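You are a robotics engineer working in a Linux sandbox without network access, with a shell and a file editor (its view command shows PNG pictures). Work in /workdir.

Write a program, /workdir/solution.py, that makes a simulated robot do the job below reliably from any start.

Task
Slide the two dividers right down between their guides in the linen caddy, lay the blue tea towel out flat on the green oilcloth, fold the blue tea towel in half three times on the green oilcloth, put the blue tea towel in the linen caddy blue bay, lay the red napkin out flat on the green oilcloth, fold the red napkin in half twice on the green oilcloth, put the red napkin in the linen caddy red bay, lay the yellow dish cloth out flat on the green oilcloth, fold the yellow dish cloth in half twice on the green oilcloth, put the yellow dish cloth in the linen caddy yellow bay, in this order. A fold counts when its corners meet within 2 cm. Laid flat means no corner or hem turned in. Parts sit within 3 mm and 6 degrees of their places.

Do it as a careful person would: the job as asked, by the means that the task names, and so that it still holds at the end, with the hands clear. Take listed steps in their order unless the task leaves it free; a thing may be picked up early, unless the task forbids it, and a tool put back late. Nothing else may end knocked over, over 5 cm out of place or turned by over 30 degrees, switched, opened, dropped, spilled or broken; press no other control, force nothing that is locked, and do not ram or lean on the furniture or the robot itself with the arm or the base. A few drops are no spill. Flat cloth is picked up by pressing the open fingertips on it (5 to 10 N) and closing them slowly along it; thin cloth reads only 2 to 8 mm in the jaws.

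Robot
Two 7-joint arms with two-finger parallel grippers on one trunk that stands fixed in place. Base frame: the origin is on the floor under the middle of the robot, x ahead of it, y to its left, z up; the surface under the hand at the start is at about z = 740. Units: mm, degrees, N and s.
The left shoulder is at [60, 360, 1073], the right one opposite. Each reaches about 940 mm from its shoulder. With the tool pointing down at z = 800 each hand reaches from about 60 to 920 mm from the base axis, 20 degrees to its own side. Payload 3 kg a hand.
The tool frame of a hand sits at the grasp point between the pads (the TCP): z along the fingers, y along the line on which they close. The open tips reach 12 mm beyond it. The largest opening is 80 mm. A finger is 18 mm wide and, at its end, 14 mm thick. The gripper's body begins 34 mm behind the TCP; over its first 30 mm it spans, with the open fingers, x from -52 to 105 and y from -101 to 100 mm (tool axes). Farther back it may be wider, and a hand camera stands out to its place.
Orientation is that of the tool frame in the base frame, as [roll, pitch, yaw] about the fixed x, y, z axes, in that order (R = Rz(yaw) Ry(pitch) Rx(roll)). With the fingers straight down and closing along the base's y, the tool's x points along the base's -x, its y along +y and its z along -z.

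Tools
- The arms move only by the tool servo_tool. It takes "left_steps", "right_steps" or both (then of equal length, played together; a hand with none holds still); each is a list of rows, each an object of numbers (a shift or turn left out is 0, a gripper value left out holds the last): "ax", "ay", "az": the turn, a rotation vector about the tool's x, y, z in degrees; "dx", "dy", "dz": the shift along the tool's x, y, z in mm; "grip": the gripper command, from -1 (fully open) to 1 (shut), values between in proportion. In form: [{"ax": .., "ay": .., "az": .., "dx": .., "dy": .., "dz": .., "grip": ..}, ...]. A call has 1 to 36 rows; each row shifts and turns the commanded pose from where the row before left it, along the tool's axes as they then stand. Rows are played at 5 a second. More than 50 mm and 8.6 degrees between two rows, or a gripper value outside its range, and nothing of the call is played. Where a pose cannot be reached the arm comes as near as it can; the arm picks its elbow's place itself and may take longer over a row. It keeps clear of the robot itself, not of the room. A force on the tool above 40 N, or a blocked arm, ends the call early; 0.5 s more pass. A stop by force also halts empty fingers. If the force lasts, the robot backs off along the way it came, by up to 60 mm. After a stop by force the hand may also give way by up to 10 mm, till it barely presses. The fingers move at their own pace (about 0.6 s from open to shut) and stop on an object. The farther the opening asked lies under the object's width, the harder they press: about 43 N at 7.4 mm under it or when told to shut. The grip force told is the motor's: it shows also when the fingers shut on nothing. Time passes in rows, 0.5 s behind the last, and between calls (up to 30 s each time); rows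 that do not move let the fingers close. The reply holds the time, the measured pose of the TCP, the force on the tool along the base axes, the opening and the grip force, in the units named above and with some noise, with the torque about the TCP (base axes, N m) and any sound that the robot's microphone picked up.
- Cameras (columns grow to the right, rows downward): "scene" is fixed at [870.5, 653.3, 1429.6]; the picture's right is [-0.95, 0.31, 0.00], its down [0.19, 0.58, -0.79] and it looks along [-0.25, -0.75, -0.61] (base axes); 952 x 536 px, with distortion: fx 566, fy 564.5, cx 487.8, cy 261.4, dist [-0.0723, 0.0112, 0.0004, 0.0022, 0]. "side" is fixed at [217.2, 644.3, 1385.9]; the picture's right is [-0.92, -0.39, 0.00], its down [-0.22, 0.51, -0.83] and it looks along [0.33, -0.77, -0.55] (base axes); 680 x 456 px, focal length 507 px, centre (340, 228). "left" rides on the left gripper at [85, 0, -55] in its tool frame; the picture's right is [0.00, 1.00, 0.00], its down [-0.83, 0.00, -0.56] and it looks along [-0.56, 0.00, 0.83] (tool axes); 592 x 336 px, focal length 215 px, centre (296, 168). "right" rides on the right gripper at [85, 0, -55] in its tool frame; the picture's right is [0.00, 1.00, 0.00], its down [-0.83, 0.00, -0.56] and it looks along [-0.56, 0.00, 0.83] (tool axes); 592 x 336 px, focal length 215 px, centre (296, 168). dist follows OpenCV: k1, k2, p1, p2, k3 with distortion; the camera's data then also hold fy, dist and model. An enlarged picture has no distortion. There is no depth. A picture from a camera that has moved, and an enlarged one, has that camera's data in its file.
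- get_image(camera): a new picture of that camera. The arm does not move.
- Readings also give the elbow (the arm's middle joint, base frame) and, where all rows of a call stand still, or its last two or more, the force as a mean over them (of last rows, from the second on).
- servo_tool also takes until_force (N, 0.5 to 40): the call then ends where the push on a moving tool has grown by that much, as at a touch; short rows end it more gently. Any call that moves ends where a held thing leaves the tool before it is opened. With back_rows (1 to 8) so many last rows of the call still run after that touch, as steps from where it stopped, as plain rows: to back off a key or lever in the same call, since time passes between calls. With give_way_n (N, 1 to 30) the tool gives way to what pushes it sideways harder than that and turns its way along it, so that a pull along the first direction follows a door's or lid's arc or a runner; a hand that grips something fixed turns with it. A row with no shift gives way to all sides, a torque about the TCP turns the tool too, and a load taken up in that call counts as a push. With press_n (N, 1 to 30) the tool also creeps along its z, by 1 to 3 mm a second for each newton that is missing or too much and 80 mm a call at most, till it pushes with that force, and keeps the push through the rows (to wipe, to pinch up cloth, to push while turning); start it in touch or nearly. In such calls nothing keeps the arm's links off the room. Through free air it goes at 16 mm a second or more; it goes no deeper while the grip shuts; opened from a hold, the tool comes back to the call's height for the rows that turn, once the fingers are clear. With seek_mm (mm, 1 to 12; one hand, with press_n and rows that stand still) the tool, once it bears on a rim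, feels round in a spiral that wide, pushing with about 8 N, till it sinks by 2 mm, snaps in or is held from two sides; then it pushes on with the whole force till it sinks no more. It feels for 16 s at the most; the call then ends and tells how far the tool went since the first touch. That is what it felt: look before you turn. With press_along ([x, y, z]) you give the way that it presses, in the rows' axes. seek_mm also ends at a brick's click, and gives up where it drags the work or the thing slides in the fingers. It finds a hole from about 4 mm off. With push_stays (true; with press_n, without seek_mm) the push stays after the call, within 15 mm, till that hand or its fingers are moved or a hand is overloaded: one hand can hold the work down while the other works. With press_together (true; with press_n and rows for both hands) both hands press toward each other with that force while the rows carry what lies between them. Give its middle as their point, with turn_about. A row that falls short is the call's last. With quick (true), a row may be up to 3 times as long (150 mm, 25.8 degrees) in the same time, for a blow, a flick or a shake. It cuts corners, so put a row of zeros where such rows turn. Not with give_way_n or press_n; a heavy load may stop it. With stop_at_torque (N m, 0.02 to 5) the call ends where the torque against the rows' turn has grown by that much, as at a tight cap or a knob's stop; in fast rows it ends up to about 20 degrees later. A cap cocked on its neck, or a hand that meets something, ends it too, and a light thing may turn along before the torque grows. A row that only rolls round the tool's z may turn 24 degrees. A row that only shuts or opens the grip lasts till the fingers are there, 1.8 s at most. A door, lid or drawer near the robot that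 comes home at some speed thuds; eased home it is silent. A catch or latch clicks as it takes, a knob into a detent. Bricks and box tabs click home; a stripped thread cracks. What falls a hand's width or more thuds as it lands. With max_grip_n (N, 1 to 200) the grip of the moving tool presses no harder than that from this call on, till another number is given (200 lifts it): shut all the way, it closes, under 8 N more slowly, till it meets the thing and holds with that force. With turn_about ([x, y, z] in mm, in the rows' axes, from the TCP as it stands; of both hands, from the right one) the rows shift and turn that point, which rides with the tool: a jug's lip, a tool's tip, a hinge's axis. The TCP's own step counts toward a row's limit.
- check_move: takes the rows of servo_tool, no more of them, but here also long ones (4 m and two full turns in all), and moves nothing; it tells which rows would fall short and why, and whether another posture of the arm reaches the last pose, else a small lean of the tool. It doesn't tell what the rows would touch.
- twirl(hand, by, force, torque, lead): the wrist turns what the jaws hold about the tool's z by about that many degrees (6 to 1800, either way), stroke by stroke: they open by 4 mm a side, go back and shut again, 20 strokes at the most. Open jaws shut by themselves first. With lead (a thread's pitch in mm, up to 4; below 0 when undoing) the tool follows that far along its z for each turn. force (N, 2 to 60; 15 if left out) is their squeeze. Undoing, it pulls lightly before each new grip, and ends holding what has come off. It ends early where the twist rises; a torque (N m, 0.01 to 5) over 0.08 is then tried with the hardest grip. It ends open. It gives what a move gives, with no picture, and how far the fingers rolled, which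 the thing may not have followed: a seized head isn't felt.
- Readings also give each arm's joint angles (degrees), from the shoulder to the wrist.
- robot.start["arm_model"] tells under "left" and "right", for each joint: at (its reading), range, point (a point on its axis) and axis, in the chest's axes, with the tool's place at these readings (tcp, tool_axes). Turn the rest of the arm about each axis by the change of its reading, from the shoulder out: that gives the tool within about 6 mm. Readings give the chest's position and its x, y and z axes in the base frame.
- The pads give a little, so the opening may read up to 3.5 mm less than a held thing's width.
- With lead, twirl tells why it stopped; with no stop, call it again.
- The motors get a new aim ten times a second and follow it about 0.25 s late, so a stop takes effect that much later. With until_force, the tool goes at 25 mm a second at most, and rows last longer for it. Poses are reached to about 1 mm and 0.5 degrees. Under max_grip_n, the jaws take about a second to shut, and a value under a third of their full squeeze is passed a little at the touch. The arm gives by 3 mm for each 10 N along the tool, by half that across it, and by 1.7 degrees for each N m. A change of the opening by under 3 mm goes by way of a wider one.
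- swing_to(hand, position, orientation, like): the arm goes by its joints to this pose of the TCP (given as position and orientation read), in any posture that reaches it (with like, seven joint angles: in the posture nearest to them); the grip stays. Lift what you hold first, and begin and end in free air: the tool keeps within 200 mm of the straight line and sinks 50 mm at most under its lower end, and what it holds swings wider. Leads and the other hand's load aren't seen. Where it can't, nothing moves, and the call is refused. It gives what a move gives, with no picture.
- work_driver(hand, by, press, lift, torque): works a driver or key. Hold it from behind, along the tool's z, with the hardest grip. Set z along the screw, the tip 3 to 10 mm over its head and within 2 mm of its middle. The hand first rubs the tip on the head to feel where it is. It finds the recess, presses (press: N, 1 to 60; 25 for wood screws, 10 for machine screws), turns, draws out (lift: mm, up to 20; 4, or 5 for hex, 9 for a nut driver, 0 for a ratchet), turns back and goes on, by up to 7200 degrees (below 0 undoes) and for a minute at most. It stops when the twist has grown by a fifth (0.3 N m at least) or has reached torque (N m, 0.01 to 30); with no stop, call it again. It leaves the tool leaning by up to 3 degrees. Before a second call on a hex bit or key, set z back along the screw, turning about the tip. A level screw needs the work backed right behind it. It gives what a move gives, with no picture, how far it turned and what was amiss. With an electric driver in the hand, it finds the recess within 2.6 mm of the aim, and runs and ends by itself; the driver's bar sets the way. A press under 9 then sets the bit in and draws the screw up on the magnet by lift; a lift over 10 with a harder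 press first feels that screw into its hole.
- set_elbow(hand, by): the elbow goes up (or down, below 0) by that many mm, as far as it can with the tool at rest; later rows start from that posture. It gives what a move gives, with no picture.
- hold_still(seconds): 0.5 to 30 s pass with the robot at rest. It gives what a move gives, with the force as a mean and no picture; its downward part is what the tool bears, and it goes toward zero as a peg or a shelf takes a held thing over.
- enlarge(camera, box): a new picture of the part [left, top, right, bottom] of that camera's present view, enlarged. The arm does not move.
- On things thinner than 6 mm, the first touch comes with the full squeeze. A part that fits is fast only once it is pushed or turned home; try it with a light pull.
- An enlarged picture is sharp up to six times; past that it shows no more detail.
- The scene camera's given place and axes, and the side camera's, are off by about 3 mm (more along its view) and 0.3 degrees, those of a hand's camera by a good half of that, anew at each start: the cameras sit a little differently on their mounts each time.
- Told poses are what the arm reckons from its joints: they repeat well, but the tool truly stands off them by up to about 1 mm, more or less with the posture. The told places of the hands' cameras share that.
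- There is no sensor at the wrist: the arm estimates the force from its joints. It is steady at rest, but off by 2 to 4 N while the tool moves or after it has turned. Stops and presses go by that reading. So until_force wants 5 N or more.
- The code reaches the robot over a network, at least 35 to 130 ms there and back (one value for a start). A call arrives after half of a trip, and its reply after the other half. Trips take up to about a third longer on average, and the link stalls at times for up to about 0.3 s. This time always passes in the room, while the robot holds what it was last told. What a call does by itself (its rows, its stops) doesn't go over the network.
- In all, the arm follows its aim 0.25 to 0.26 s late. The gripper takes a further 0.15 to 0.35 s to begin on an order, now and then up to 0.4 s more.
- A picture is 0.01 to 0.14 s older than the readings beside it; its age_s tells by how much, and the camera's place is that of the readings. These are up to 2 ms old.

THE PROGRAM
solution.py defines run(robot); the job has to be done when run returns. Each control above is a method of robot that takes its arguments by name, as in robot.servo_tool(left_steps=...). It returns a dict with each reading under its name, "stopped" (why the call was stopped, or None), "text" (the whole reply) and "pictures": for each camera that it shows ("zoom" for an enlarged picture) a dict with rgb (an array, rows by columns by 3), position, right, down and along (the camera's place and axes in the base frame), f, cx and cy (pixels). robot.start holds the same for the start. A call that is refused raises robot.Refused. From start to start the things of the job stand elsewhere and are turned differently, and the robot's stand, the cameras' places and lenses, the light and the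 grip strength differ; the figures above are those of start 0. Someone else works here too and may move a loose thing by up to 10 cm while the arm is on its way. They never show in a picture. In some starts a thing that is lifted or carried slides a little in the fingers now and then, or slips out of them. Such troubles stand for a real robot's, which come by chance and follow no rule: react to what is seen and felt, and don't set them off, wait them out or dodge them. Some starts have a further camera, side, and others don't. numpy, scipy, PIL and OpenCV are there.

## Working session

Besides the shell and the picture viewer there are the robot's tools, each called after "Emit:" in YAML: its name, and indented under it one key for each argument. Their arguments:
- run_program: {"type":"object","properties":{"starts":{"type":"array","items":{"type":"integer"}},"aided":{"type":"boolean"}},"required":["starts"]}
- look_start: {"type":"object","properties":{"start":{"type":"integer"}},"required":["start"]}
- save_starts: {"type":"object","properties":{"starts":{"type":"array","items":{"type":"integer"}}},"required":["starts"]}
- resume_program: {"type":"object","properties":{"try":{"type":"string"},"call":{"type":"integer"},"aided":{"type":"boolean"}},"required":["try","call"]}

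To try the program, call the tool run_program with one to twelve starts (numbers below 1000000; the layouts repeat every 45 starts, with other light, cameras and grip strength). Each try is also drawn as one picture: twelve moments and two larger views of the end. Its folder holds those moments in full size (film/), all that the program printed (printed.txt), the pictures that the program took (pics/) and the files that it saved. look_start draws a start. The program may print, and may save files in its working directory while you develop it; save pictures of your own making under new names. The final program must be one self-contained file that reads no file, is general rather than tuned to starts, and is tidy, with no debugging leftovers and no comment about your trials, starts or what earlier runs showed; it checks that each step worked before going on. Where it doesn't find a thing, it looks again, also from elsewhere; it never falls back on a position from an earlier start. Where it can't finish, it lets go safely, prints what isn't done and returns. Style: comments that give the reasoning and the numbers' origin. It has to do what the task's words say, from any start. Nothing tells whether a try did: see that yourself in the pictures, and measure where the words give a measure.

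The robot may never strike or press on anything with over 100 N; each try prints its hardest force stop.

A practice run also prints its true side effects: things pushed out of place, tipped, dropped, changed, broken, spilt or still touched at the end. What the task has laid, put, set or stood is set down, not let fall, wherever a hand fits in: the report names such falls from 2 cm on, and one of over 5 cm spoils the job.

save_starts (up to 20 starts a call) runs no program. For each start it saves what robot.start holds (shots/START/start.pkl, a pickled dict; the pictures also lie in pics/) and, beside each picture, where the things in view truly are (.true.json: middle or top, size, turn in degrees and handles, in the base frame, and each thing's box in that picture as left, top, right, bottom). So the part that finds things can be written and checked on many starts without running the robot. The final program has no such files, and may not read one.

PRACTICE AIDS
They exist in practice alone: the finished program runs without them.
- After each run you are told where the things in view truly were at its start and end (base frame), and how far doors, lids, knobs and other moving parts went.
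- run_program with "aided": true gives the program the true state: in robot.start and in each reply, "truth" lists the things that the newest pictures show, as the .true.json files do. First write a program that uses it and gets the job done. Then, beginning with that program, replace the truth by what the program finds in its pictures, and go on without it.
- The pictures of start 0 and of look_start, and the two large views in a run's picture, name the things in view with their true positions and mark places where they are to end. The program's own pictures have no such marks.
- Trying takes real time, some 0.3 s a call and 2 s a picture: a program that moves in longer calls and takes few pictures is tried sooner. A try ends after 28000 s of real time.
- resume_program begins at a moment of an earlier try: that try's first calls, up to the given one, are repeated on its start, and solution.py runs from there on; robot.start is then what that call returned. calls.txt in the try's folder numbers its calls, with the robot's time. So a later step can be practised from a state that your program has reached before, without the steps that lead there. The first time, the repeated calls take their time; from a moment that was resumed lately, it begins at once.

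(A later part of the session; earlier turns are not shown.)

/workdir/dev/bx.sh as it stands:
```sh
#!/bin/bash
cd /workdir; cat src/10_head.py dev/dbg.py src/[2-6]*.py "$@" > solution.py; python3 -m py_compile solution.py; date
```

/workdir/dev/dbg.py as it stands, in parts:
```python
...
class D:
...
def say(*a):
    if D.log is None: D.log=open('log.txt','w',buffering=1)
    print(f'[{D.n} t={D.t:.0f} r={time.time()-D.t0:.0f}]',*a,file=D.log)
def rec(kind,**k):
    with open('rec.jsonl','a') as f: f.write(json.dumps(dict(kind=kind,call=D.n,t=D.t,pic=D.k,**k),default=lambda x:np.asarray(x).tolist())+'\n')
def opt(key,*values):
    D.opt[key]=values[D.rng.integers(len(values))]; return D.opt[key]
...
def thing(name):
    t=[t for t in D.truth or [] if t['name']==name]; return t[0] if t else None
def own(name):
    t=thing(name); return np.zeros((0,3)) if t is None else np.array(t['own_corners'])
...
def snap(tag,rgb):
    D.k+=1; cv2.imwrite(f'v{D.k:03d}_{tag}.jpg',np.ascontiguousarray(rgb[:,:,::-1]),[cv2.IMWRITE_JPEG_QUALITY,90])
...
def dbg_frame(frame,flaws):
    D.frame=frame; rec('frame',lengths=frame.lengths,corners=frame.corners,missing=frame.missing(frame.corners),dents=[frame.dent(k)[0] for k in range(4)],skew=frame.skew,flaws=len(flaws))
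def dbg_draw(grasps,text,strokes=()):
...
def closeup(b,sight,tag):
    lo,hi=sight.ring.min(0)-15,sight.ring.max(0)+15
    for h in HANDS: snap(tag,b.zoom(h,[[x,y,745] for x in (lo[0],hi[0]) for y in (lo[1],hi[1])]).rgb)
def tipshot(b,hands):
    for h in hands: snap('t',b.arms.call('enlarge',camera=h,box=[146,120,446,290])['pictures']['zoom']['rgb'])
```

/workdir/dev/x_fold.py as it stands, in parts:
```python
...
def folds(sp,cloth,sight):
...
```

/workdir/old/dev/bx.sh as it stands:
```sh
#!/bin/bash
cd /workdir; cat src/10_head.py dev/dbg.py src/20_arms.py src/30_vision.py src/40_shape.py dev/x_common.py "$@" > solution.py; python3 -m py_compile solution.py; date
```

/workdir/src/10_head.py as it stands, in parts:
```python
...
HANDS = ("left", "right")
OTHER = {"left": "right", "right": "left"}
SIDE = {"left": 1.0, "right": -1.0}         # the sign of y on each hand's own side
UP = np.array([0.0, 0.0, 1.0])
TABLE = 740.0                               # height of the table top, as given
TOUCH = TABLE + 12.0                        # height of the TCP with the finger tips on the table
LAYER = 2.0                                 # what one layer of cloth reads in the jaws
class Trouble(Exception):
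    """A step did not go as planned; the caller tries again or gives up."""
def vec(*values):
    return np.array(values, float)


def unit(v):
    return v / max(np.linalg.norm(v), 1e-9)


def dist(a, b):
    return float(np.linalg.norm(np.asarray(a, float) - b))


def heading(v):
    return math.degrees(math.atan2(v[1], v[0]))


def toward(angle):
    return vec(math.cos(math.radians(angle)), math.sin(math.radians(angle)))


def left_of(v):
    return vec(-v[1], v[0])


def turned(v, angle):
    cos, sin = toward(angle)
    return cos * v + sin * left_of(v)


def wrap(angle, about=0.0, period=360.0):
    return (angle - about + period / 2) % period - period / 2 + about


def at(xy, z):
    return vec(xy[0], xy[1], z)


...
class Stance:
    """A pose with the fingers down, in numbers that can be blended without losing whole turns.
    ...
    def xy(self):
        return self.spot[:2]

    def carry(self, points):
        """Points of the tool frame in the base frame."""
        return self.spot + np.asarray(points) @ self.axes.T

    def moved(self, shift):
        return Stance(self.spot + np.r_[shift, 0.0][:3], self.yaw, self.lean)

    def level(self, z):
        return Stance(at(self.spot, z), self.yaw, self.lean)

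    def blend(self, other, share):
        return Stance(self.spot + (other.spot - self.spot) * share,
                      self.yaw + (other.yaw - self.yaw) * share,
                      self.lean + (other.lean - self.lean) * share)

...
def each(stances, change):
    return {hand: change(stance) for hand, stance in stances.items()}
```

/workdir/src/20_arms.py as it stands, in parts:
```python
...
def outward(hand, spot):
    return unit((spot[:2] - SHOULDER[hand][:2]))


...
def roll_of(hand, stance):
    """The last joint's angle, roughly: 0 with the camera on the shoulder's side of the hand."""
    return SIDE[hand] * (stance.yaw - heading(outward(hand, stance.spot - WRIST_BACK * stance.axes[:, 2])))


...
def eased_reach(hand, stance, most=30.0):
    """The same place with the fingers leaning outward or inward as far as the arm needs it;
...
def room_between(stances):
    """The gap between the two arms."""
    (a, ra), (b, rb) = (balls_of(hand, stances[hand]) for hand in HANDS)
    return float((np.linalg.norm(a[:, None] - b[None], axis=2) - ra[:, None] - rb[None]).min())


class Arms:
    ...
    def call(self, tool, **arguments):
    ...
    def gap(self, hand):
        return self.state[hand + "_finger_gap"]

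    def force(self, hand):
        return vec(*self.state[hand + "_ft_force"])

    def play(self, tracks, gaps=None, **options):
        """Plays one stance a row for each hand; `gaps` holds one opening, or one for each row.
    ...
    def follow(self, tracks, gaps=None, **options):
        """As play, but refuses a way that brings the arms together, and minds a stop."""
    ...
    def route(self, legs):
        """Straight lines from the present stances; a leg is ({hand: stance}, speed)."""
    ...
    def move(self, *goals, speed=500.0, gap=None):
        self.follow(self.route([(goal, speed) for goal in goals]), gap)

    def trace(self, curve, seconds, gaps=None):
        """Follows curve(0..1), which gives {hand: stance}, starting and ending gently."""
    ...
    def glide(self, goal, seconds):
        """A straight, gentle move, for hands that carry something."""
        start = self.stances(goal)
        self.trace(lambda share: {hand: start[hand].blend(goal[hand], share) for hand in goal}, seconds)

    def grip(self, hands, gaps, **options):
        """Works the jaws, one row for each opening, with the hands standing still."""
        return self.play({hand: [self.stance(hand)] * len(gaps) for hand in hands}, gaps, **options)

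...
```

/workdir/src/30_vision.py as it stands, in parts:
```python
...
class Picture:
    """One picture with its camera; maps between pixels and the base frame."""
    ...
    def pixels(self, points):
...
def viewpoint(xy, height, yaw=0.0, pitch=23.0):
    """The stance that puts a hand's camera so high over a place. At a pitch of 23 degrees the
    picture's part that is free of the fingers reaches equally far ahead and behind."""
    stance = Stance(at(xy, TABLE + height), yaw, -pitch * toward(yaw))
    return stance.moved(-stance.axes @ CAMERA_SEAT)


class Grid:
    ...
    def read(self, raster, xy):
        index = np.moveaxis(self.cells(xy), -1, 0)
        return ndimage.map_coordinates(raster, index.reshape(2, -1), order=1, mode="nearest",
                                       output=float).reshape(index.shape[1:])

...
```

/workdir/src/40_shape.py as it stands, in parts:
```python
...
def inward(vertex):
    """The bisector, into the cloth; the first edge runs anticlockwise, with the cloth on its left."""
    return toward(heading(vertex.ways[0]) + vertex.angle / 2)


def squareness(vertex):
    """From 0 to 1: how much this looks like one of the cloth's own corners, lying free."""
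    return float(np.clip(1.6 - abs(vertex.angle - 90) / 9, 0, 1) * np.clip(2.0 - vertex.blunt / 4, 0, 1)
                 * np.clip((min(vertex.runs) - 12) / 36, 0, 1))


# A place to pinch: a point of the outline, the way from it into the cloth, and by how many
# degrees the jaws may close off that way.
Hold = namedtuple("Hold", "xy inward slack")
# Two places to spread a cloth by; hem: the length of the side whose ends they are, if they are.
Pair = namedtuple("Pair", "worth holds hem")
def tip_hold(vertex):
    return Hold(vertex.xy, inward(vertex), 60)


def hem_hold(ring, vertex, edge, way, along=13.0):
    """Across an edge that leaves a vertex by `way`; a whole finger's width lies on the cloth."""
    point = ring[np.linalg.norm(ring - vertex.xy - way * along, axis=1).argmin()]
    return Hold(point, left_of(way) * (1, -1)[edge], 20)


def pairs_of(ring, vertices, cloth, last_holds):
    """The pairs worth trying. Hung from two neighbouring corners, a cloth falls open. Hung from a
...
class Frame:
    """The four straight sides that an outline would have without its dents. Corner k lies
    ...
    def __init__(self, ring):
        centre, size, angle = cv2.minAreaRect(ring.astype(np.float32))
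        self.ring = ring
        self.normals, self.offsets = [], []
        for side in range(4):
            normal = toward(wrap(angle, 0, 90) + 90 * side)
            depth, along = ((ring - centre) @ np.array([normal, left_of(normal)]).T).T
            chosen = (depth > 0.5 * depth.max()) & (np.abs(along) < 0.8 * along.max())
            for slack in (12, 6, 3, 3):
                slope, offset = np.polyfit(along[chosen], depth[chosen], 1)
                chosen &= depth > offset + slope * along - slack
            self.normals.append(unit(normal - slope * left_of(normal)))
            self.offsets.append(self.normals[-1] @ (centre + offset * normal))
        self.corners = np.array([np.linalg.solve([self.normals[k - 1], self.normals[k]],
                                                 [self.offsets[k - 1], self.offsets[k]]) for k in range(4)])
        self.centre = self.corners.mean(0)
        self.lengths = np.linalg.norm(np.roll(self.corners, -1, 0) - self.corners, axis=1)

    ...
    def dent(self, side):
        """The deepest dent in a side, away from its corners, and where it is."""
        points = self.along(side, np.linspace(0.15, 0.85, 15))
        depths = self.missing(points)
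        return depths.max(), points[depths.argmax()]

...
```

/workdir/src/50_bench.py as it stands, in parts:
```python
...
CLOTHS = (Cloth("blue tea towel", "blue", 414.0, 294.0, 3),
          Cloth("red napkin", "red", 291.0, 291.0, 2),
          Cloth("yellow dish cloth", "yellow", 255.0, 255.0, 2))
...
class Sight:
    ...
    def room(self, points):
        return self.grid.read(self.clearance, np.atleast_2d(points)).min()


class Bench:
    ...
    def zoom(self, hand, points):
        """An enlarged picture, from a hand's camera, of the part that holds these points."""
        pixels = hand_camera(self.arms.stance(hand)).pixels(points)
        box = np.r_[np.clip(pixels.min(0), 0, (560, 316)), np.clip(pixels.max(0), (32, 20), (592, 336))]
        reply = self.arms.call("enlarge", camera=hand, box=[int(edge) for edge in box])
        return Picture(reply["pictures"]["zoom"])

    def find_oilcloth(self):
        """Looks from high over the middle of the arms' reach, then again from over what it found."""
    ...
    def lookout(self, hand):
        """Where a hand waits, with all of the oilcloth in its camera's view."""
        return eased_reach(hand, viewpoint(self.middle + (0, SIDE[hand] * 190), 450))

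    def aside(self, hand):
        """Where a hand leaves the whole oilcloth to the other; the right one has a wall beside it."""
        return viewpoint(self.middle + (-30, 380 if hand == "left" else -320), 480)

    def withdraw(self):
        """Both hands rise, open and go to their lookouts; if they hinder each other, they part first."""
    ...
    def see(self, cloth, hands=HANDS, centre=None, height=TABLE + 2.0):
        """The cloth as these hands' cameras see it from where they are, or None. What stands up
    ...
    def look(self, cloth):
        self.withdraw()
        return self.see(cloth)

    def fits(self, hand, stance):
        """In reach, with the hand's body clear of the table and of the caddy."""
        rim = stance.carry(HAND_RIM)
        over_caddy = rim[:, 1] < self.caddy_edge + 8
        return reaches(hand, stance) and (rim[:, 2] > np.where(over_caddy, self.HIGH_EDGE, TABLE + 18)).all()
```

```bash
cd /workdir; mkdir -p old/ctx4; cp -r src dev/x_fold.py old/ctx4/
cat > src/55_pinch.py <<'E'

# ---------------------------------------------------------------------------------------------
# Taking hold of cloth, and letting go of it
# ---------------------------------------------------------------------------------------------

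# stance: with the open tips just over the cloth; jaws: their opening; sense: +1 or -1 for the
# side, across the yaw, of the finger that is on the cloth's inner side.
Grasp = namedtuple("Grasp", "stance jaws sense cost")


def inner_way(stance, sense):
    return sense * left_of(toward(stance.yaw))


def skimming(stance, gap, clearance):
    """The stance at the height where its lowest finger tip clears the table by so much."""
    tips = stance.carry([[x, y, 12] for x in (-7, 7) for y in (-gap / 2 - 11, gap / 2 + 11)])
    return stance.moved(UP * (TABLE + clearance - tips[:, 2].min()))


class Pincher:
    """A pinch draws the cloth between the finger tips up into a loop. Cloth keeps a sharp crease,
    so the loop is undone as it was made, by pressing the tips down and opening them."""

    def __init__(self, bench):
        self.bench, self.arms = bench, bench.arms

    def grasps(self, hand, hold, sight, thickness=LAYER):
        """The ways in which a hand can pinch a hold, the easiest first."""
        easy = heading(outward(hand, hold.xy)) - SIDE[hand] * 35
        found = []
        for off in (0, 20, -20, 40, -40, 60, -60):
            way = turned(hold.inward, off)
            centre = hold.xy + hold.inward * (hold.tail + hold.jaws / 2)
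            if abs(off) > hold.slack or sight.room(centre + np.outer((-1, 0, 1), way * (hold.jaws / 2 + 7))) < 13:
                continue
            for sense in (1, -1):
                yaw = wrap(heading(way) - 90 * sense, easy)
                for pitch in (0, 10, -10, 20, -20):
                    stance = skimming(Stance(at(centre, TOUCH), yaw, pitch * toward(yaw)), hold.jaws, thickness)
                    if self.bench.fits(hand, stance) and self.bench.fits(hand, stance.moved(way * hold.jaws / 2)):
                        found.append(Grasp(stance, hold.jaws, sense, abs(off) / 25 + abs(yaw - easy) / 90 + abs(pitch) / 12))
                        break
        return sorted(found, key=lambda grasp: grasp.cost)

    def bear_down(self, hands, gap, press):
        for _ in range(4):
            self.arms.grip(hands, [gap] * 3, press_n=press)
            if all(self.arms.force(hand)[2] > 0.7 * press for hand in hands):
                break
        say('bear', _, [(round(self.arms.stance(h).spot[2] - 752, 1), self.arms.force(h)[2]) for h in hands])   #DBG

    def work_jaws(self, senses, start, gaps, press, draw=0.0):
        """Changes the opening from `start` through `gaps` while pressing. The hands shift so that
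        the inner fingers stand still, or else go outward by `draw` in all; if those moved inward,
        two hands would pull the cloth out of each other's jaws."""
        now = self.arms.stances(senses)
        shifts = (start - np.array(gaps)) / 2 - np.linspace(0, draw, len(gaps))
        stopped = self.arms.play({hand: [now[hand].moved(inner_way(now[hand], sense) * shift) for shift in shifts]
                                  for hand, sense in senses.items()}, gaps, press_n=press)
        if stopped:
            raise Trouble(stopped)

    def close(self, grasps, jaws, press):
        """Closes slowly at first, while the cloth begins to buckle."""
        self.bear_down(grasps, jaws, press)
        self.work_jaws(each(grasps, lambda grasp: grasp.sense), jaws,
                       jaws * vec(0.92, 0.84, 0.76, 0.68, 0.59, 0.5, 0.39, 0.25, 0, 0), press)
        say('pinch', jaws, [f"{h[0]} z{self.arms.stance(h).spot[2] - 752:.1f} g{self.arms.gap(h)}" for h in grasps])   #DBG

    def undo(self, grasps, jaws):
        """Presses, opens, which draws the loops out flat, and rises."""
        self.bear_down(grasps, 0, 8)
        self.work_jaws(each(grasps, lambda grasp: grasp.sense), 0, jaws * vec(0.2, 0.4, 0.6, 0.8, 1, 1, 1), 8, 8)
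        self.arms.move(each(self.arms.stances(grasps), lambda stance: stance.moved(UP * 25)), speed=120)

    def holding(self, hand):
        return 0.9 < self.arms.gap(hand) < 25

    def approach(self, grasps, jaws):
        """The last stretch slants outward, so that a hem that stands up is laid out and not in."""
        low = each(grasps, lambda grasp: grasp.stance.moved(UP * 4))
        near = each(grasps, lambda grasp: grasp.stance.moved(at(inner_way(grasp.stance, grasp.sense) * 10, 26)))
        over = {hand: eased_reach(hand, stance.level(self.bench.CRUISE)) for hand, stance in near.items()}
        self.arms.follow(self.arms.route([(over, 550), (near, 350), (low, 80)]), jaws)

    def pinch(self, grasps, press=10):
        """Takes hold, and returns the opening that it began with. Shut on nothing, the jaws read
        0; at 6 mm or more, the cloth stands edgewise between them and will not bear a pull."""
        jaws = max(grasp.jaws for grasp in grasps.values())
        self.approach(grasps, jaws)
        self.close(grasps, jaws, press)
        first = [self.arms.gap(h) for h in grasps]                                          #DBG
        jammed = [hand for hand in grasps if self.arms.gap(hand) > 6]
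        if jammed:
            self.arms.follow({hand: [self.arms.stance(hand).moved(UP * 5)] * 4 for hand in jammed})
        second = [self.arms.gap(h) for h in grasps]                                         #DBG
        again = {hand: grasp._replace(stance=grasp.stance.moved(inner_way(grasp.stance, grasp.sense) * 6))
                 for hand, grasp in grasps.items() if not self.holding(hand)}
        if again:
            self.arms.move(each(self.arms.stances(again), lambda stance: stance.moved(UP * 25)), speed=150)
            self.arms.follow(self.arms.route([(each(again, lambda grasp: grasp.stance.moved(UP * rise)), 120)
                                              for rise in (25, 25, 25, 4)]), jaws + 10)
            self.close(again, jaws + 10, press + 2)
        rec('pinch', jaws=jaws, first=first, second=second, last=[self.arms.gap(h) for h in grasps])   #DBG
        if not all(map(self.holding, grasps)):
            raise Trouble("the pinch missed")
        return jaws

    def let_go(self):
        """Ends a move that went wrong: what is still held is lowered onto the oilcloth first."""
        for hand in HANDS:
            stance = self.arms.stance(hand)
            if self.holding(hand) and stance.spot[2] > TOUCH + 30:
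                try:
                    if self.holding(OTHER[hand]):
                        self.arms.grip([OTHER[hand]], [44])
                    self.arms.move({OTHER[hand]: self.bench.aside(OTHER[hand])}, speed=300)
                    goal = self.bench.middle + (0, SIDE[hand] * 40)
                    over = eased_reach(hand, Stance(at(goal, max(stance.spot[2], TOUCH + 200)), -SIDE[hand] * 30))
                    self.arms.move({hand: over}, {hand: eased_reach(hand, Stance(at(goal, TOUCH + 40), over.yaw))}, speed=250)
                except Trouble as trouble:
                    say('LETGO', trouble)                                                   #DBG
                    continue
        self.arms.grip(HANDS, [44])

    # ----- both hands side by side

    def abreast(self, yaws, x, z, width, lean=0.0):
        """Both hands side by side over the oilcloth, their cameras outward. Next to the caddy
        the right hand leans, which lifts its camera over the rim."""
        stances = {}
        for hand in HANDS:
            # Right of the oilcloth is the caddy; on its left the other cloths may reach onto it.
            y = self.bench.middle[1] - 8 + SIDE[hand] * width / 2
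            aslant = -12.0 * np.clip((self.bench.caddy_edge + 135 - y) / 15, 0, 1)
            stances[hand] = eased_reach(hand, Stance(vec(x, y, z), yaws[hand], (lean, aslant)))
        return stances

    @staticmethod
    def wheeled(start, goal, share):
        """Between two places of both hands, turning about their middle so that they keep apart."""
        stances = {hand: start[hand].blend(goal[hand], share) for hand in HANDS}
        old, new = (ends["left"].xy - ends["right"].xy for ends in (start, goal))
        line = toward(heading(old) + wrap(heading(new) - heading(old)) * share)
        line *= np.interp(share, (0, 1), (np.linalg.norm(old), np.linalg.norm(new)))
        middle = (stances["left"].xy + stances["right"].xy) / 2
        return {hand: eased_reach(hand, stance.moved(middle + SIDE[hand] * line / 2 - stance.xy))
                for hand, stance in stances.items()}

E
cat > src/60_spread.py <<'E'

# ---------------------------------------------------------------------------------------------
# Laying a cloth out flat
# ---------------------------------------------------------------------------------------------

class Spreader(Pincher):
    """Cloth is always trailed toward the outer finger. The other way, it would turn over about
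    the pinch, and the held hem would end rolled in."""

    def __init__(self, bench):
        super().__init__(bench)
        self.chance = np.random.default_rng(0)      # varies the choice when one keeps failing
        self.last_holds = []
        self.last_way = -1.0                        # the sign of x in which the cloth was last trailed

    def release(self, grasps, jaws, scooped):
        self.arms.move(each(self.arms.stances(grasps), lambda stance: stance.level(TOUCH + 12)), speed=80)
        if scooped:
            self.arms.grip(grasps, [jaws])
        else:
            self.undo(grasps, jaws)

    # ----- with one hand

    def drape(self, cloth, sight, hands=HANDS, noise=0.2):
        """Lifts the cloth by one tip and trails it across the oilcloth: that draws it out, with a
        corner at the trailing end, and gives two hands room to work."""
        choices = []
        for vertex, hand in itertools.product(sight.vertices, hands):
            # Off the oilcloth, only the side of a heap that faces it is known to be free.
            beyond = max(0.0, vertex.xy[1] - max(sight.ring[:, 1].mean() + 30, self.bench.middle[1] + self.bench.half[1]))
            for grasp in self.grasps(hand, tip_hold(vertex), sight)[:1]:
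                worth = 2 * squareness(vertex) - vertex.angle / 90 - 0.3 * grasp.cost - beyond / 5
                choices.append((worth + self.chance.normal(0, noise), hand, grasp))
        if not choices or max(choice[0] for choice in choices) < -4:
            depth = ndimage.distance_transform_edt(sight.mask)
            inside = sight.grid.xy[np.unravel_index(depth.argmax(), depth.shape)]
            choices = [(-grasp.cost, hand, grasp) for hand in hands for angle in (0, 90)
                       for grasp in self.grasps(hand, Hold(inside, toward(angle), 40, -25, 50), sight)[:1]]
        if not choices:
            raise Trouble(f"the {cloth.name} is out of reach")
        _, hand, grasp = max(choices, key=lambda choice: choice[0])
        dbg_draw({hand: grasp}, 'drape')                                                    #DBG
        self.arms.move({OTHER[hand]: self.bench.aside(OTHER[hand])}, speed=550)
        jaws = self.pinch({hand: grasp})
        drop = 0.9 * math.hypot(cloth.length, cloth.width) - 25
        start = self.bench.middle + (90, SIDE[hand] * 175)
        end = self.bench.middle + (-70, -SIDE[hand] * 105)
        yaw = wrap(heading(start - end) - 90 * grasp.sense, heading(outward(hand, end)) - SIDE[hand] * 35)
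        yaw = heading(outward(hand, end)) + SIDE[hand] * np.clip(roll_of(hand, Stance(at(end, TOUCH), yaw)), -150, 75)
        self.arms.glide({hand: eased_reach(hand, self.arms.stance(hand).level(TABLE + 0.9 * drop), 20)}, 1.4)
        for spot, seconds in ((at(start, TABLE + drop), 1.6), (at(end, TOUCH + 25), 2.2)):
            self.arms.glide({hand: eased_reach(hand, Stance(spot, yaw), 20)}, seconds)
        self.release({hand: grasp}, jaws, D.scoop)
        self.last_holds = []

    # ----- with two hands

    @staticmethod
    def hanging_yaws(stances):
        """The yaws that keep both holds untwisted once the hands are abreast, as far as the hands'
        bodies allow, and how many degrees are left over."""
        twist = wrap(90 - heading(stances["left"].xy - stances["right"].xy))
        wanted = {hand: SIDE[hand] * (stance.yaw + twist) for hand, stance in stances.items()}
        least = 45 if dist(stances["left"].xy, stances["right"].xy) > 240 else 70
        yaws = {hand: float(np.clip(yaw, -180 + least, -least)) for hand, yaw in wanted.items()}
        return ({hand: SIDE[hand] * yaws[hand] for hand in HANDS},
                sum(abs(yaws[hand] - wanted[hand]) for hand in HANDS))

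    def workable(self, grasps):
        """Whether the arms stay apart on the way to these grasps, in them and on the way up."""
        down = each(grasps, lambda grasp: grasp.stance)
        shut = each(grasps, lambda grasp: grasp.stance.moved(inner_way(grasp.stance, grasp.sense) * grasp.jaws / 2))
        if min(room_between(down), room_between(shut)) < 24:
            return False
        aloft = self.abreast(self.hanging_yaws(shut)[0], self.bench.middle[0], TOUCH + 300,
                             dist(shut["left"].xy, shut["right"].xy))
        ways = [{hand: self.bench.lookout(hand).blend(down[hand].level(self.bench.CRUISE), share) for hand in HANDS}
                for share in (0.5, 0.75)] + [self.wheeled(shut, aloft, share) for share in (0.33, 0.66, 1)]
        return min(map(room_between, ways)) > 14

    def choose(self, pairs, sight, noise):
        """The best pair that the hands can take, with their grasps, or None."""
        best, best_worth = None, 0.0
        ranked = sorted(((pair.worth + self.chance.normal(0, noise), pair) for pair in pairs), key=lambda p: -p[0])
        for worth, pair in ranked[:14]:
            if worth < best_worth:
                break
            choices = []
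            for left, right in (pair.holds, pair.holds[::-1]):
                twist = abs(wrap(90 - heading(left.xy - right.xy)))
                if twist < 115:
                    for both in itertools.product(self.grasps("left", left, sight)[:7], self.grasps("right", right, sight)[:7]):
                        # Abreast, the hands face each other: their outer fingers must be on one side.
                        if both[0].sense != both[1].sense:
                            grasps = dict(zip(HANDS, both))
                            wring = self.hanging_yaws(each(grasps, lambda grasp: grasp.stance))[1]
                            choices.append((worth - 0.02 * (both[0].cost + both[1].cost + twist / 60 + wring / 30), grasps))
            for worth, grasps in sorted(choices, key=lambda choice: -choice[0])[:14]:
                if worth > best_worth and self.workable(grasps):
                    best, best_worth = (pair, grasps), worth
        return best

    def spread(self, cloth, pair, grasps, turn_over=False):
        """Lifts the cloth by two holds, pulls it taut and trails it onto the oilcloth."""
        middle, half = self.bench.middle, self.bench.half
        jaws = self.pinch(grasps)
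        held = self.arms.stances()
        yaws = self.hanging_yaws(held)[0]
        way = grasps["right"].sense * (-1 if turn_over else 1)
        width = dist(held["left"].xy, held["right"].xy)
        taken = jaws + max(hold.tail for hold in pair.holds)

        def hanging_length():
            if pair.hem:
                return cloth.length + cloth.width - pair.hem - taken
            # The wider the holds are apart, the nearer they are to a diagonal, and the less hangs.
            return float(np.clip(cloth.length + cloth.width - width - 2 * taken + 20, 0.72 * cloth.width, cloth.length))

        up = {hand: eased_reach(hand, stance.moved(UP * 110)) for hand, stance in held.items()}
        self.arms.glide(up, 0.8)
        top = TOUCH + hanging_length() + 45
        aloft = self.abreast(yaws, middle[0] + 20, top, width - 4)
        self.arms.trace(lambda share: self.wheeled(up, aloft, share), 1.8)
        # The hands part till the cloth pulls back, and no farther than the oilcloth has room for.
        widest = min(pair.hem + 5 if pair.hem else math.hypot(cloth.length, cloth.width), 2 * half[1] - 60)
        if widest > width:
            taut = self.abreast(yaws, middle[0] + 20, top, widest)
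            self.arms.play(self.arms.route([(taut, 40)]), until_force=6)
        say('taut', [self.arms.gap(h) for h in HANDS], round(dist(*[s.xy for s in self.arms.stances().values()])))   #DBG
        if not all(map(self.holding, HANDS)):
            raise Trouble("the cloth slipped out")
        width = dist(*[stance.xy for stance in self.arms.stances().values()]) - 5
        length = hanging_length()
        # The hem meets the table at a shallow angle and is drawn on, or it would be tucked under.
        # The stand may reach 25 mm over the oilcloth's far edge; the table ends at the near one.
        if way > 0:
            last = middle[0] + half[0] - 35 - taken - 8
            first = max(last - length - 55, middle[0] - half[0] + 12, 315)
        else:
            last = max(middle[0] - 15 - (length + taken) / 2 + taken, middle[0] - half[0] + taken + 25)
            first = min(last + length + 55, middle[0] + half[0] + 10)
        top, lean = TOUCH + length + 15, -np.interp(first, (330, 430), (30, 0))
        self.arms.glide(self.abreast(yaws, first, top, width, lean), 1.3)
        self.arms.trace(lambda share: self.abreast(yaws, first + (last - first) * share,
                                                   np.interp(share, (0, 0.22, 1), (top, top - 42, TOUCH + 22)), width,
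                                                   lean * max(0.0, 1 - 1.3 * share)), 1.8)
        self.last_holds, self.last_way = [stance.xy for stance in self.arms.stances().values()], way
        D.opt.update(way=way, laid=own(cloth.name))                                         #DBG
        self.release(grasps, jaws, turn_over or max(hold.tail for hold in pair.holds) < 0)

    # ----- smoothing

    def brush(self, sight, strokes):
        """One finger pins the cloth at the stroke's start. The other, which a lean of 3.5 degrees
        keeps just clear of it, opens outward and lays down what stands up or is turned in."""
        for start, end in sorted(strokes, key=lambda stroke: -stroke[1][1]):
            way, jaws = unit(end - start), min(dist(start, end), 76.0)
            choices = [(grasp.cost + 0.5 * (SIDE[hand] * (end[1] - self.bench.middle[1]) < 0), hand, grasp) for hand in HANDS
                       for grasp in self.grasps(hand, Hold(start - 14 * way, -way, 20, -jaws, jaws), sight)]
            if choices:
                _, hand, grasp = min(choices, key=lambda choice: choice[0])
                inner = inner_way(grasp.stance, grasp.sense)
                shut = skimming(Stance(at(start + 14 * inner, TOUCH), grasp.stance.yaw, grasp.stance.lean - 3.5 * inner), 0, LAYER)
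                over = {hand: eased_reach(hand, shut.level(self.bench.CRUISE - 30)), OTHER[hand]: self.bench.aside(OTHER[hand])}
                self.arms.follow(self.arms.route([(over, 550), ({hand: shut.moved(UP * 25)}, 300), ({hand: shut.moved(UP * 3)}, 100)]), 0)
                self.bear_down([hand], 0, 6)
                self.work_jaws({hand: grasp.sense}, 0, np.r_[np.linspace(0, jaws, int(jaws / 7) + 2)[1:], jaws, jaws], 6)
                self.arms.move({hand: eased_reach(hand, self.arms.stance(hand).moved(UP * 60))}, speed=250)

    @staticmethod
    def flaws(cloth, frame):
        """The strokes that would lay down what is missing from the outline, with how much that is.
        A flap reaches as far in from its crease as the outline misses."""
        found = []
        for corner, missing in zip(frame.corners, frame.missing(frame.corners)):
            if missing > 8:
                way = unit(corner - frame.centre)
                found.append((missing, corner - way * (2 * missing + 14), corner + way * 4))
        wanted = (cloth.length, cloth.width) if frame.lengths[0] > frame.lengths[1] else (cloth.width, cloth.length)
        for side, normal in enumerate(frame.normals):
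            depth, point = frame.dent(side)
            if depth > 10:
                found.append((depth, point - normal * (2 * depth + 14), point + normal * 4))
            # A side that is too short has a hem turned in, or standing, at one of its ends.
            short = wanted[side % 2] - frame.lengths[side]
            if short > 15:
                for end, way in zip(frame.along(side, (0, 1)), (-left_of(normal), left_of(normal))):
                    found.append((short, end - way * (short + 14) - normal * 16, end + way * (short + 4) - normal * 16))
        return found

    @staticmethod
    def side_pairs(cloth, sight, frame):
        """For a cloth that lies nearly open: its sides, the soundest first."""
        missing = frame.missing(frame.corners)
        pairs = []
        for side, normal in enumerate(frame.normals):
            hem = min(cloth.length, cloth.width, key=lambda size: abs(size - frame.lengths[side]))
            if hem != cloth.length:
                continue
            ends = missing[[side, (side + 1) % 4]]
            holds = []
            for corner, gone, way in zip(frame.along(side, (0, 1)), ends, (left_of(normal), -left_of(normal))):
                point = corner + way * (13 + 1.3 * max(0.0, gone - 8))
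                while frame.missing([point])[0] > 1 and dist(point, corner) < 150:
                    point = point - normal * 2
                holds.append(Hold(point, -normal, 0, TAIL, D.jaws))
            worth = 1.3 + 0.1 * abs(normal[0]) - 0.008 * (ends.sum() + frame.dent(side)[0])
            pairs.append(Pair(worth, holds, hem))
        return pairs

    def lay_flat(self, cloth, rounds=30):
        """Returns the frame of the cloth once it lies flat on the oilcloth."""
        brushed, relaid, best_share, stuck = 0, 0, 0.0, 0
        self.last_holds = []
        for _ in range(rounds):
            try:
                sight = self.bench.look(cloth)
                if sight is None or (np.abs(sight.ring - self.bench.middle) > self.bench.half).any(-1).mean() > 0.5:
                    self.fetch(cloth)
                    continue
                share = sight.area / (cloth.length * cloth.width)
                stuck = 0 if share > min(best_share + 0.05, 0.75) else stuck + 1
                best_share = max(share, best_share)
                pairs = pairs_of(sight.ring, sight.vertices, cloth, self.last_holds)
                turn_over = False
                if share > 0.75:
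                    frame = Frame(sight.ring)
                    flaws = self.flaws(cloth, frame)
                    lengthwise = cloth.length == cloth.width or frame.lengths[0] > frame.lengths[1]
                    worst = max([0.0] + [flaw[0] for flaw in flaws])
                    dbg_frame(frame, flaws)                                                 #DBG
                    if worst < (12 if brushed else 1) and lengthwise and frame.skew < 16 and share > 0.94:
                        dbg_draw({}, 'FLAT'); closeup(self.bench, sight, 'c')               #DBG
                        return sight
                    if flaws and not brushed and worst < 45 and lengthwise:
                        brushed += 1
                        dbg_draw({}, 'brush', flaws); closeup(self.bench, sight, 'c')       #DBG
                        self.brush(sight, [flaw[1:] for flaw in flaws])
                        continue
                    # What neither brushing nor trailing opens is tucked under; it has to come on top.
                    relaid += brushed
                    turn_over = relaid == 3
                    relaid %= 3
                    pairs = self.side_pairs(cloth, sight, frame) + [pair._replace(worth=pair.worth - 0.3) for pair in pairs]
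                brushed = 0
                choice = self.choose(pairs, sight, 0.02 + 0.03 * stuck) if stuck < 4 and share > 0.28 or stuck == 1 else None
                if choice:
                    dbg_draw(choice[1], f"{'F' if turn_over else 'A' if choice[0].hem else 'D'}{choice[0].worth:.2f}")   #DBG
                    self.spread(cloth, *choice, turn_over)
                else:
                    self.drape(cloth, sight, noise=0.2 + 0.2 * stuck)
                    best_share = 0.0
            except Trouble as trouble:
                say('TROUBLE', trouble); D.opt['trouble'] = str(trouble)[:60]               #DBG
                self.let_go()
                self.last_holds = []
        raise Trouble(f"the {cloth.name} could not be laid flat")

    def fetch(self, cloth):
        """Finds a cloth that lies beside the oilcloth, and drapes it over that."""
        middle, half = self.bench.middle, self.bench.half
        places = [middle + offset for offset in ((40, half[1] + 90), (-90, half[1] + 160), (200, half[1] + 140), (half[0] + 60, 0))]
        for _ in range(8):
            place = places.pop(0)
            hand = "left" if place[1] > -60 else "right"
            self.arms.move({OTHER[hand]: self.bench.aside(OTHER[hand]), hand: eased_reach(hand, viewpoint(place, 450, 0, 20))}, gap=80)
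            sight = self.bench.see(cloth, [hand], place, TABLE + 8)
            if sight and dist(sight.ring.mean(0), place) < 60:
                return self.drape(cloth, sight, [hand])
            if sight:
                places.insert(0, sight.ring.mean(0))
            if not places:
                break
        raise Trouble(f"the {cloth.name} was not found")

E
cat > src/65_fold.py <<'E'

# ---------------------------------------------------------------------------------------------
# Folding, and putting away
# ---------------------------------------------------------------------------------------------

class Folder(Pincher):
    """A fold is made by pinching the line that is to be its crease, lifting till both halves
    hang side by side, and trailing them onto the oilcloth: they come to lie evenly by themselves."""

    def take_up(self, stances, jaws, press):
        grasps = each(stances, lambda stance: Grasp(stance, jaws, 0, 0))
        dbg_draw(grasps, 'M')                                                               #DBG
        self.approach(grasps, jaws)
        self.close(grasps, jaws, press)
        D.opt['gaps'] = [self.arms.gap(h) for h in stances]; D.opt['shut'] = own(D.last[1].name)   #DBG
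        if not all(map(self.holding, stances)):
            self.undo(grasps, jaws)
            return False
        return True

    def lay_down(self, placed, hanging, run, thickness):
        """`placed(travel, height, lean)` gives the stances; travel ends at 0. The jaws open well
        over the table and leaning, before the cloth is bent so sharply that its crease would stay up."""
        travel, top, low = hanging + run - 15, hanging + 20, thickness + opt('low', 12, 22)
        self.arms.glide(placed(-travel, top, -10), 1.3)
        self.arms.trace(lambda share: placed(travel * (share - 1), np.interp(share, (0, run / travel, 1), (top, top - 45, low)),
                                             -10 - 12 * share), opt('pace', 1.6, 2.4))
        hands = list(placed(0, low, 0))
        tipshot(self.bench, hands); D.opt['laid'] = own(D.last[1].name)                     #DBG
        self.arms.grip(hands, [70])
        self.arms.move(placed(0, low + 50, -22), speed=150)

    def first_fold(self, cloth, frame, way):
        """With a hand at each end of the crease, which runs along the cloth's length."""
        across, jaws = unit(frame.normals[0] - frame.normals[2]), opt('G', 44, 58)
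        stances = {}
        for hand, side in (("left", 1), ("right", 3)):
            spot, yaw = frame.along(side, [0.5])[0] - frame.normals[side] * 18, heading(-SIDE[hand] * left_of(across))
            ways = [skimming(Stance(at(spot, TOUCH), yaw, pitch * toward(yaw)), jaws, LAYER) for pitch in (0, -12, 10, -20, 20)]
            stances[hand] = next((stance for stance in ways if self.bench.fits(hand, stance)), None)
        if None in stances.values():
            raise Trouble("the crease is out of reach")
        if not self.take_up(stances, jaws, 10):
            return False
        hanging = (cloth.width - jaws) / 2
        width = dist(stances["left"].xy, stances["right"].xy)
        yaws = {hand: -SIDE[hand] * 90.0 for hand in HANDS}
        up = {hand: eased_reach(hand, stance.level(TOUCH + hanging + 25)) for hand, stance in stances.items()}
        self.arms.glide(up, 1.4)
        aloft = self.abreast(yaws, frame.centre[0], TOUCH + hanging + 25, width)
        self.arms.trace(lambda share: self.wheeled(up, aloft, share), 0.8)
        last = self.bench.middle[0] + (100 if way > 0 else -65)
        self.lay_down(lambda travel, height, lean: self.abreast(yaws, last + way * travel, TOUCH + height, width, way * lean),
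                      hanging, 90, 2 * LAYER)
        return True

    def next_fold(self, cloth, frame, layers, way):
        """With one hand, in the middle: the layers are stiff enough to keep the crease straight."""
        hand, jaws = "right", opt('G', 58, 76)
        along = unit(frame.normals[1] - frame.normals[3])
        length = cloth.length / (layers // 2)
        centre = frame.centre
        if layers > 2:
            # The last crease may stand up, so the middle is measured from the open end.
            side = 3 if way > 0 else 1
            centre = frame.along(side, [0.5])[0] - frame.normals[side] * (length / 2 - 2)
        stance = skimming(Stance(at(centre, TOUCH), heading(along) - 90), jaws, layers * LAYER)
        self.arms.move({"left": self.bench.aside("left")}, speed=550)
        if not self.take_up({hand: stance}, jaws, opt('press', 10, 18)):
            return False
        hanging = (length - jaws) / 2
        self.arms.glide({hand: stance.level(TOUCH + 35)}, 0.6); D.opt['gap35'] = self.arms.gap(hand); tipshot(self.bench, [hand])   #DBG
        self.arms.glide({hand: stance.level(TOUCH + hanging + 25)}, 1.2)
        sideshot(self.bench, hand, hanging); D.opt['up'] = own(cloth.name); D.opt['upgap'] = self.arms.gap(hand); D.opt['hand'] = self.arms.stance(hand).spot   #DBG
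        last = vec(np.clip(520, *(self.bench.middle[0] + vec(-40, 30))), self.bench.middle[1] + way * (length / 4 - 25))
        self.lay_down(lambda travel, height, lean: {hand: Stance(at(last + (0, way * travel), TOUCH + height), 0, (0, way * lean))},
                      hanging, min(80, hanging), 2 * layers * LAYER)
        return True

    def fold(self, cloth, sight, way):
        """Makes all folds. Returns the sight of the bundle, whose last crease is on its left."""
        for count in range(cloth.folds):
            area = sight.area
            for _ in range(3):
                frame = Frame(sight.ring)
                D.frame = frame; before = own(cloth.name)                                   #DBG
                done = self.next_fold(cloth, frame, 2 ** count, 1.0) if count else self.first_fold(cloth, frame, way)
                o = dict(D.opt)                                                             #DBG
                sight = self.bench.look(cloth)
                if sight is None:
                    raise Trouble(f"the {cloth.name} was lost from sight")
                dbg_fold(self.bench, cloth, sight, frame, 2 ** count, o, before, area)      #DBG
                if done:
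                    break
            if not 0.4 < sight.area / area < 0.64:
                dbg_draw({}, 'bad')                                                         #DBG
                raise Trouble(f"a fold of the {cloth.name} came out uneven")
        return sight

    def stow(self, cloth, sight):
        """Takes the bundle by its last crease, which holds all layers, and trails it into its bay."""
        hand, (bay, room) = "right", self.bench.bays[cloth.colour]
        frame, thickness = Frame(sight.ring), 2 ** cloth.folds * LAYER
        length = cloth.length / 2 ** (cloth.folds - 1)
        tail = opt('tail', -6, 12); jaws = 50 if tail < 0 else 56
        way = 1.0 if bay[0] > 600 else -1.0
        hold = Hold(frame.along(1, [0.5])[0], -frame.normals[1], 0, tail, jaws)
        grasp = min(self.grasps(hand, hold, sight, thickness), key=lambda grasp: abs(grasp.stance.yaw))
        D.frame = frame; dbg_draw({hand: grasp}, 'stow'); before = own(cloth.name)          #DBG
        self.arms.move({"left": self.bench.aside("left")}, speed=550)
        self.approach({hand: grasp}, jaws)
        self.close({hand: grasp}, jaws, 12)
        D.opt['gaps'] = [self.arms.gap(hand)]                                               #DBG
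        if not self.holding(hand):
            raise Trouble("the pinch missed")
        hanging, yaw = length - tail - jaws, 90.0 * way * grasp.sense
        high = self.bench.HIGH_EDGE + 12 + hanging + 20
        self.arms.glide({hand: self.arms.stance(hand).level(high)}, 1.4)
        sideshot(self.bench, hand, hanging); D.opt['up'] = own(cloth.name); D.opt['upgap'] = self.arms.gap(hand)   #DBG
        last = bay[0] + way * (hanging - length / 2)
        first = bay[0] - way * (room / 2 + 25)

        def placed(x, z):
            return {hand: eased_reach(hand, Stance(vec(x, bay[1], z), yaw))}

        self.arms.glide(placed(first, high), 2.2)
        top, low = TABLE + 30 + 12 + hanging, TOUCH + 6 + thickness + 10
        self.arms.glide(placed(first, top), 0.6)
        self.arms.trace(lambda share: placed(first + (last - first) * share, np.interp(share, (0, 0.35, 1), (top, top - 12, low))), 2.0)
        if tail < 0:
            self.arms.grip([hand], [30])
        else:
            self.undo({hand: grasp}, jaws - 6)
        self.arms.move({hand: eased_reach(hand, self.arms.stance(hand).level(self.bench.CRUISE + 20))}, speed=200)
        dbg_stow(self.bench, cloth, bay, before)                                            #DBG

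E
python3 - <<'E'
import re
p='/workdir/src/40_shape.py'; s=open(p).read()
s=s.replace('''# A place to pinch: a point of the outline, the way from it into the cloth, and by how many
# degrees the jaws may close off that way.
Hold = namedtuple("Hold", "xy inward slack")''','''# A place to pinch: a point of the outline, the way from it into the cloth, by how many degrees
# the jaws may close off that way, how far in the outer finger's face is set, and their opening.
Hold = namedtuple("Hold", "xy inward slack tail jaws")
TAIL = 12.0                                 # nearly all of the outer finger's tip is on the cloth''')
s=s.replace("return Hold(vertex.xy, inward(vertex), 60)","return Hold(vertex.xy, inward(vertex), 60, -6 if D.scoop else TAIL, 44)")
s=s.replace("return Hold(point, left_of(way) * (1, -1)[edge], 20)","return Hold(point, left_of(way) * (1, -1)[edge], 20, TAIL, 44)")
s=s.replace('''            for slack in (12, 6, 3, 3):
                slope, offset = np.polyfit(along[chosen], depth[chosen], 1)
''','''            slope, offset = 0.0, depth.max()
            for slack in (12, 6, 3, 3):
                if chosen.sum() > 12:
                    slope, offset = np.polyfit(along[chosen], depth[chosen], 1)
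''')
open(p,'w').write(s)
E
cat >> dev/dbg.py <<'E'
def errs(c): return [round(x) for x in sorted(dist(c[i,:2],c[j,:2]) for i,j in itertools.combinations(range(4),2))] if len(c) else []
def sideshot(b,hand,hanging):
    p=b.arms.stance(hand).spot-UP*(hanging/2+10); px=Picture(D.scene).pixels(p); r=max(hanging*0.45,50)
    snap('s',b.arms.call('enlarge',camera='scene',box=[int(v) for v in np.r_[px-(r*1.76,r),px+(r*1.76,r)]])['pictures']['zoom']['rgb'])
def dbg_fold(b,cloth,sight,F,layers,o,before,a0):
    G=Frame(sight.ring); D.frame=G; closeup(b,sight,'f'); c=own(cloth.name)
    rec('fold',name=cloth.colour,layers=layers,opt=o,before=before,after=c,errs=errs(c),l0=F.lengths,l1=G.lengths,c0=F.corners,c1=G.corners,ratio=sight.area/a0,missing=G.missing(G.corners),top=thing(cloth.name)['top_z'])
    say('fold',layers,errs(c),round(sight.area/a0,2))
def dbg_stow(b,cloth,bay,before):
    o=dict(D.opt); b.arms.move({'right':eased_reach('right',viewpoint(bay,260,0,20))},gap=80)
    snap('b',b.zoom('right',[[bay[0]+x,bay[1]+y,750] for x in (-110,110) for y in (-110,110)]).rgb); c=own(cloth.name)
    rec('stow',name=cloth.colour,opt=o,before=before,after=c,errs0=errs(before),errs=errs(c),bay=bay,truth=thing(cloth.name)); say('stow',errs(before),errs(c))
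E
cat > dev/e17.py <<'E'
def stash(b,sp,cloth):
    a=b.arms; b.withdraw(); s=b.see(cloth)
    if s is None: return
    c=s.grid.xy[s.mask].mean(0); a.move({'left':b.aside('left')}); s=Stance(at(c,760)); g={'right':Grasp(s,80,0,0)}; sp.approach(g,80); sp.close(g,80,8)
    q=b.bays[cloth.colour][0]; E=lambda z:{'right':eased_reach('right',Stance(at(q,z)))}; a.move({'right':s.level(1080)},E(1080),E(850)); a.grip(['right'],[80])
def main(robot):
    b=Bench(robot); a=b.arms; sp=Spreader(b); fo=Folder(b); D.truth=robot.start.get('truth'); D.scene=robot.start['pictures']['scene']; b.find_oilcloth(); b.caddy_edge=b.middle[1]-252
    a.call('get_image',camera='scene'); b.stand=np.mean([t['centre'][:2] for t in D.truth if t['name']=='divider'],0); say('oil',b.middle,b.half,b.white)
    C=b.middle+(83,-355); b.bays={'blue':(C+(-178,0),142),'yellow':(C+(-18,0),158),'red':(C+(160,0),178)}
    D.scoop=D.start%2; D.jaws=(44,56)[D.start//2%2]
    for cloth in CLOTHS[FIRST:]:
        t0=D.t
        try:
            if D.t>TMAX: break
            sight=sp.lay_flat(cloth,11); rec('flat',name=cloth.colour,dt=D.t-t0)
            sight=fo.fold(cloth,sight,-sp.last_way); fo.stow(cloth,sight)
        except Trouble as e:
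            say('GIVEUP',e); rec('giveup',name=cloth.colour,why=str(e),opt=D.opt)
            try: sp.let_go(); stash(b,sp,cloth)
            except Trouble as e: say('STASH',e); sp.let_go()
    b.withdraw()
FIRST=0; TMAX=800
def run(robot):
    try: main(robot)
    except Exception: say(traceback.format_exc())
E
sed -i 's#src/\[2-6\]\*.py#src/[2-8]*.py#' dev/bx.sh; dev/bx.sh dev/e17.py; python3 dev/fake.py 3 25 016_start3
```

```text
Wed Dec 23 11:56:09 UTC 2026
[398 t=658 r=8] look 21 0.12 own [[517,115,741],[598,196,768],[541,328,752],[432,155,741]] open 0.28 top 801.0
[404 t=670 r=8] bear 3 [(np.float64(6.0), np.float64(0.0))]
[405 t=672 r=8] pinch 44 ['l z6.0 g2']
[413 t=684 r=8] look 22 0.12 own [[517,115,741],[598,196,768],[541,328,752],[432,155,741]] open 0.28 top 801.0
[415 t=686 r=9] look 22 0.12 own [[517,115,741],[598,196,768],[541,328,752],[432,155,741]] open 0.28 top 801.0
[417 t=688 r=9] look 22 0.12 own [[517,115,741],[598,196,768],[541,328,752],[432,155,741]] open 0.28 top 801.0
[423 t=700 r=9] bear 3 [(np.float64(6.0), np.float64(0.0))]
[424 t=702 r=9] pinch 44 ['l z6.0 g2']
[429 t=712 r=9] GIVEUP the red napkin could not be laid flat
[433 t=716 r=9] look 23 0.12 own [[517,115,741],[598,196,768],[541,328,752],[432,155,741]] open 0.28 top 801.0
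[439 t=728 r=9] bear 3 [(np.float64(12.0), np.float64(0.0))]
[440 t=730 r=9] pinch 80 ['r z12.0 g2']
[440 t=730 r=9] STASH the arms would meet
[452 t=742 r=9] TROUBLE the yellow dish cloth was not found
[464 t=754 r=10] TROUBLE the yellow dish cloth was not found
[476 t=766 r=10] TROUBLE the yellow dish cloth was not found
[488 t=778 r=11] TROUBLE the yellow dish cloth was not found
[500 t=790 r=11] TROUBLE the yellow dish cloth was not found
[512 t=802 r=12] TROUBLE the yellow dish cloth was not found
[524 t=814 r=12] TROUBLE the yellow dish cloth was not found
[536 t=826 r=13] TROUBLE the yellow dish cloth was not found
[548 t=838 r=13] TROUBLE the yellow dish cloth was not found
[560 t=850 r=13] TROUBLE the yellow dish cloth was not found
[572 t=862 r=14] TROUBLE the yellow dish cloth was not found
[573 t=864 r=14] GIVEUP the yellow dish cloth could not be laid flat
```

```bash
cd /workdir; sed -i "s/say('bear', _, \[(round(self.arms.stance(h).spot\[2\] - 752, 1), self.arms.force(h)\[2\]) for h in hands\])/say('bear', _, [f'z{self.arms.stance(h).spot[2] - 752:.1f} f{self.arms.force(h)[2]}' for h in hands])/" src/55_pinch.py; sed -i "s/D.scene=robot.start\['pictures'\]\['scene'\]/D.scene=robot.get_image(camera='scene')['pictures']['scene']/" dev/e17.py; echo "TMAX=60" > /tmp/x.py; dev/bx.sh dev/e17.py /tmp/x.py
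```

```text
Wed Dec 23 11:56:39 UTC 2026
```

Emit:
resume_program:
  try: "009_start3"
  call: 32
  aided: true

```text
start 3: the program ran to its end; ended at 300 s after 185 calls; force stops 0; side effects: none; picture: runs/025_start3/film.png
truly, at the start (base frame, mm): divider middle [853.0, -146.0, 769.0], turned 83.0 degrees; divider middle [902.0, -152.0, 769.0], turned 83.0 degrees; blue tea towel middle [644.0, -101.0, 758.0], its own corners [[604.0, -214.0, 742.0], [602.0, -99.0, 741.0], [692.0, -20.0, 741.0], [787.0, -167.0, 742.0]], 27% lying open; green oilcloth top [571.0, -90.0, 740.0], turned 90.0 degrees; linen caddy blue bay top [476.0, -445.0, 746.0], turned 90.0 degrees; red napkin middle [509.0, 199.0, 759.0], its own corners [[517.0, 115.0, 741.0], [598.0, 196.0, 768.0], [541.0, 328.0, 752.0], [432.0, 155.0, 741.0]], 28% lying open; linen caddy red bay top [814.0, -445.0, 746.0], turned 90.0 degrees; yellow dish cloth middle [739.0, 265.0, 754.0], its own corners [[854.0, 272.0, 753.0], [804.0, 287.0, 741.0], [624.0, 312.0, 741.0], [703.0, 159.0, 742.0]], 37% lying open; linen caddy yellow bay top [636.0, -445.0, 746.0], turned 90.0 degrees; linen caddy middle [654.0, -445.0, 762.0], turned -90.0 degrees; green baguette pizza middle [566.0, 461.0, 761.0], turned 88.0 degrees; serving board middle [566.0, 495.0, 746.0], turned 90.0 degrees; red baguette pizza middle [566.0, 529.0, 761.0], turned 93.0 degrees; divider stand middle [877.0, -149.0, 750.0], turned 83.0 degrees
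truly, at the end (base frame, mm): divider middle [852.0, -146.0, 769.0], turned 83.0 degrees; divider middle [902.0, -152.0, 769.0], turned 83.0 degrees; blue tea towel middle [519.0, -450.0, 762.0], its own corners [[489.0, -361.0, 747.0], [590.0, -390.0, 754.0], [575.0, -417.0, 758.0], [546.0, -391.0, 776.0]], 14% lying open; green oilcloth top [571.0, -90.0, 740.0], turned 90.0 degrees; linen caddy blue bay top [475.0, -452.0, 746.0], turned 91.0 degrees; red napkin middle [510.0, 199.0, 757.0], its own corners [[525.0, 108.0, 741.0], [598.0, 196.0, 768.0], [541.0, 328.0, 752.0], [432.0, 155.0, 741.0]], 28% lying open; linen caddy red bay top [813.0, -447.0, 746.0], turned 91.0 degrees; yellow dish cloth middle [739.0, 265.0, 754.0], its own corners [[854.0, 272.0, 753.0], [804.0, 287.0, 741.0], [624.0, 312.0, 741.0], [703.0, 159.0, 742.0]], 37% lying open; linen caddy yellow bay top [635.0, -450.0, 746.0], turned 91.0 degrees; linen caddy middle [653.0, -449.0, 762.0], turned -89.0 degrees
```

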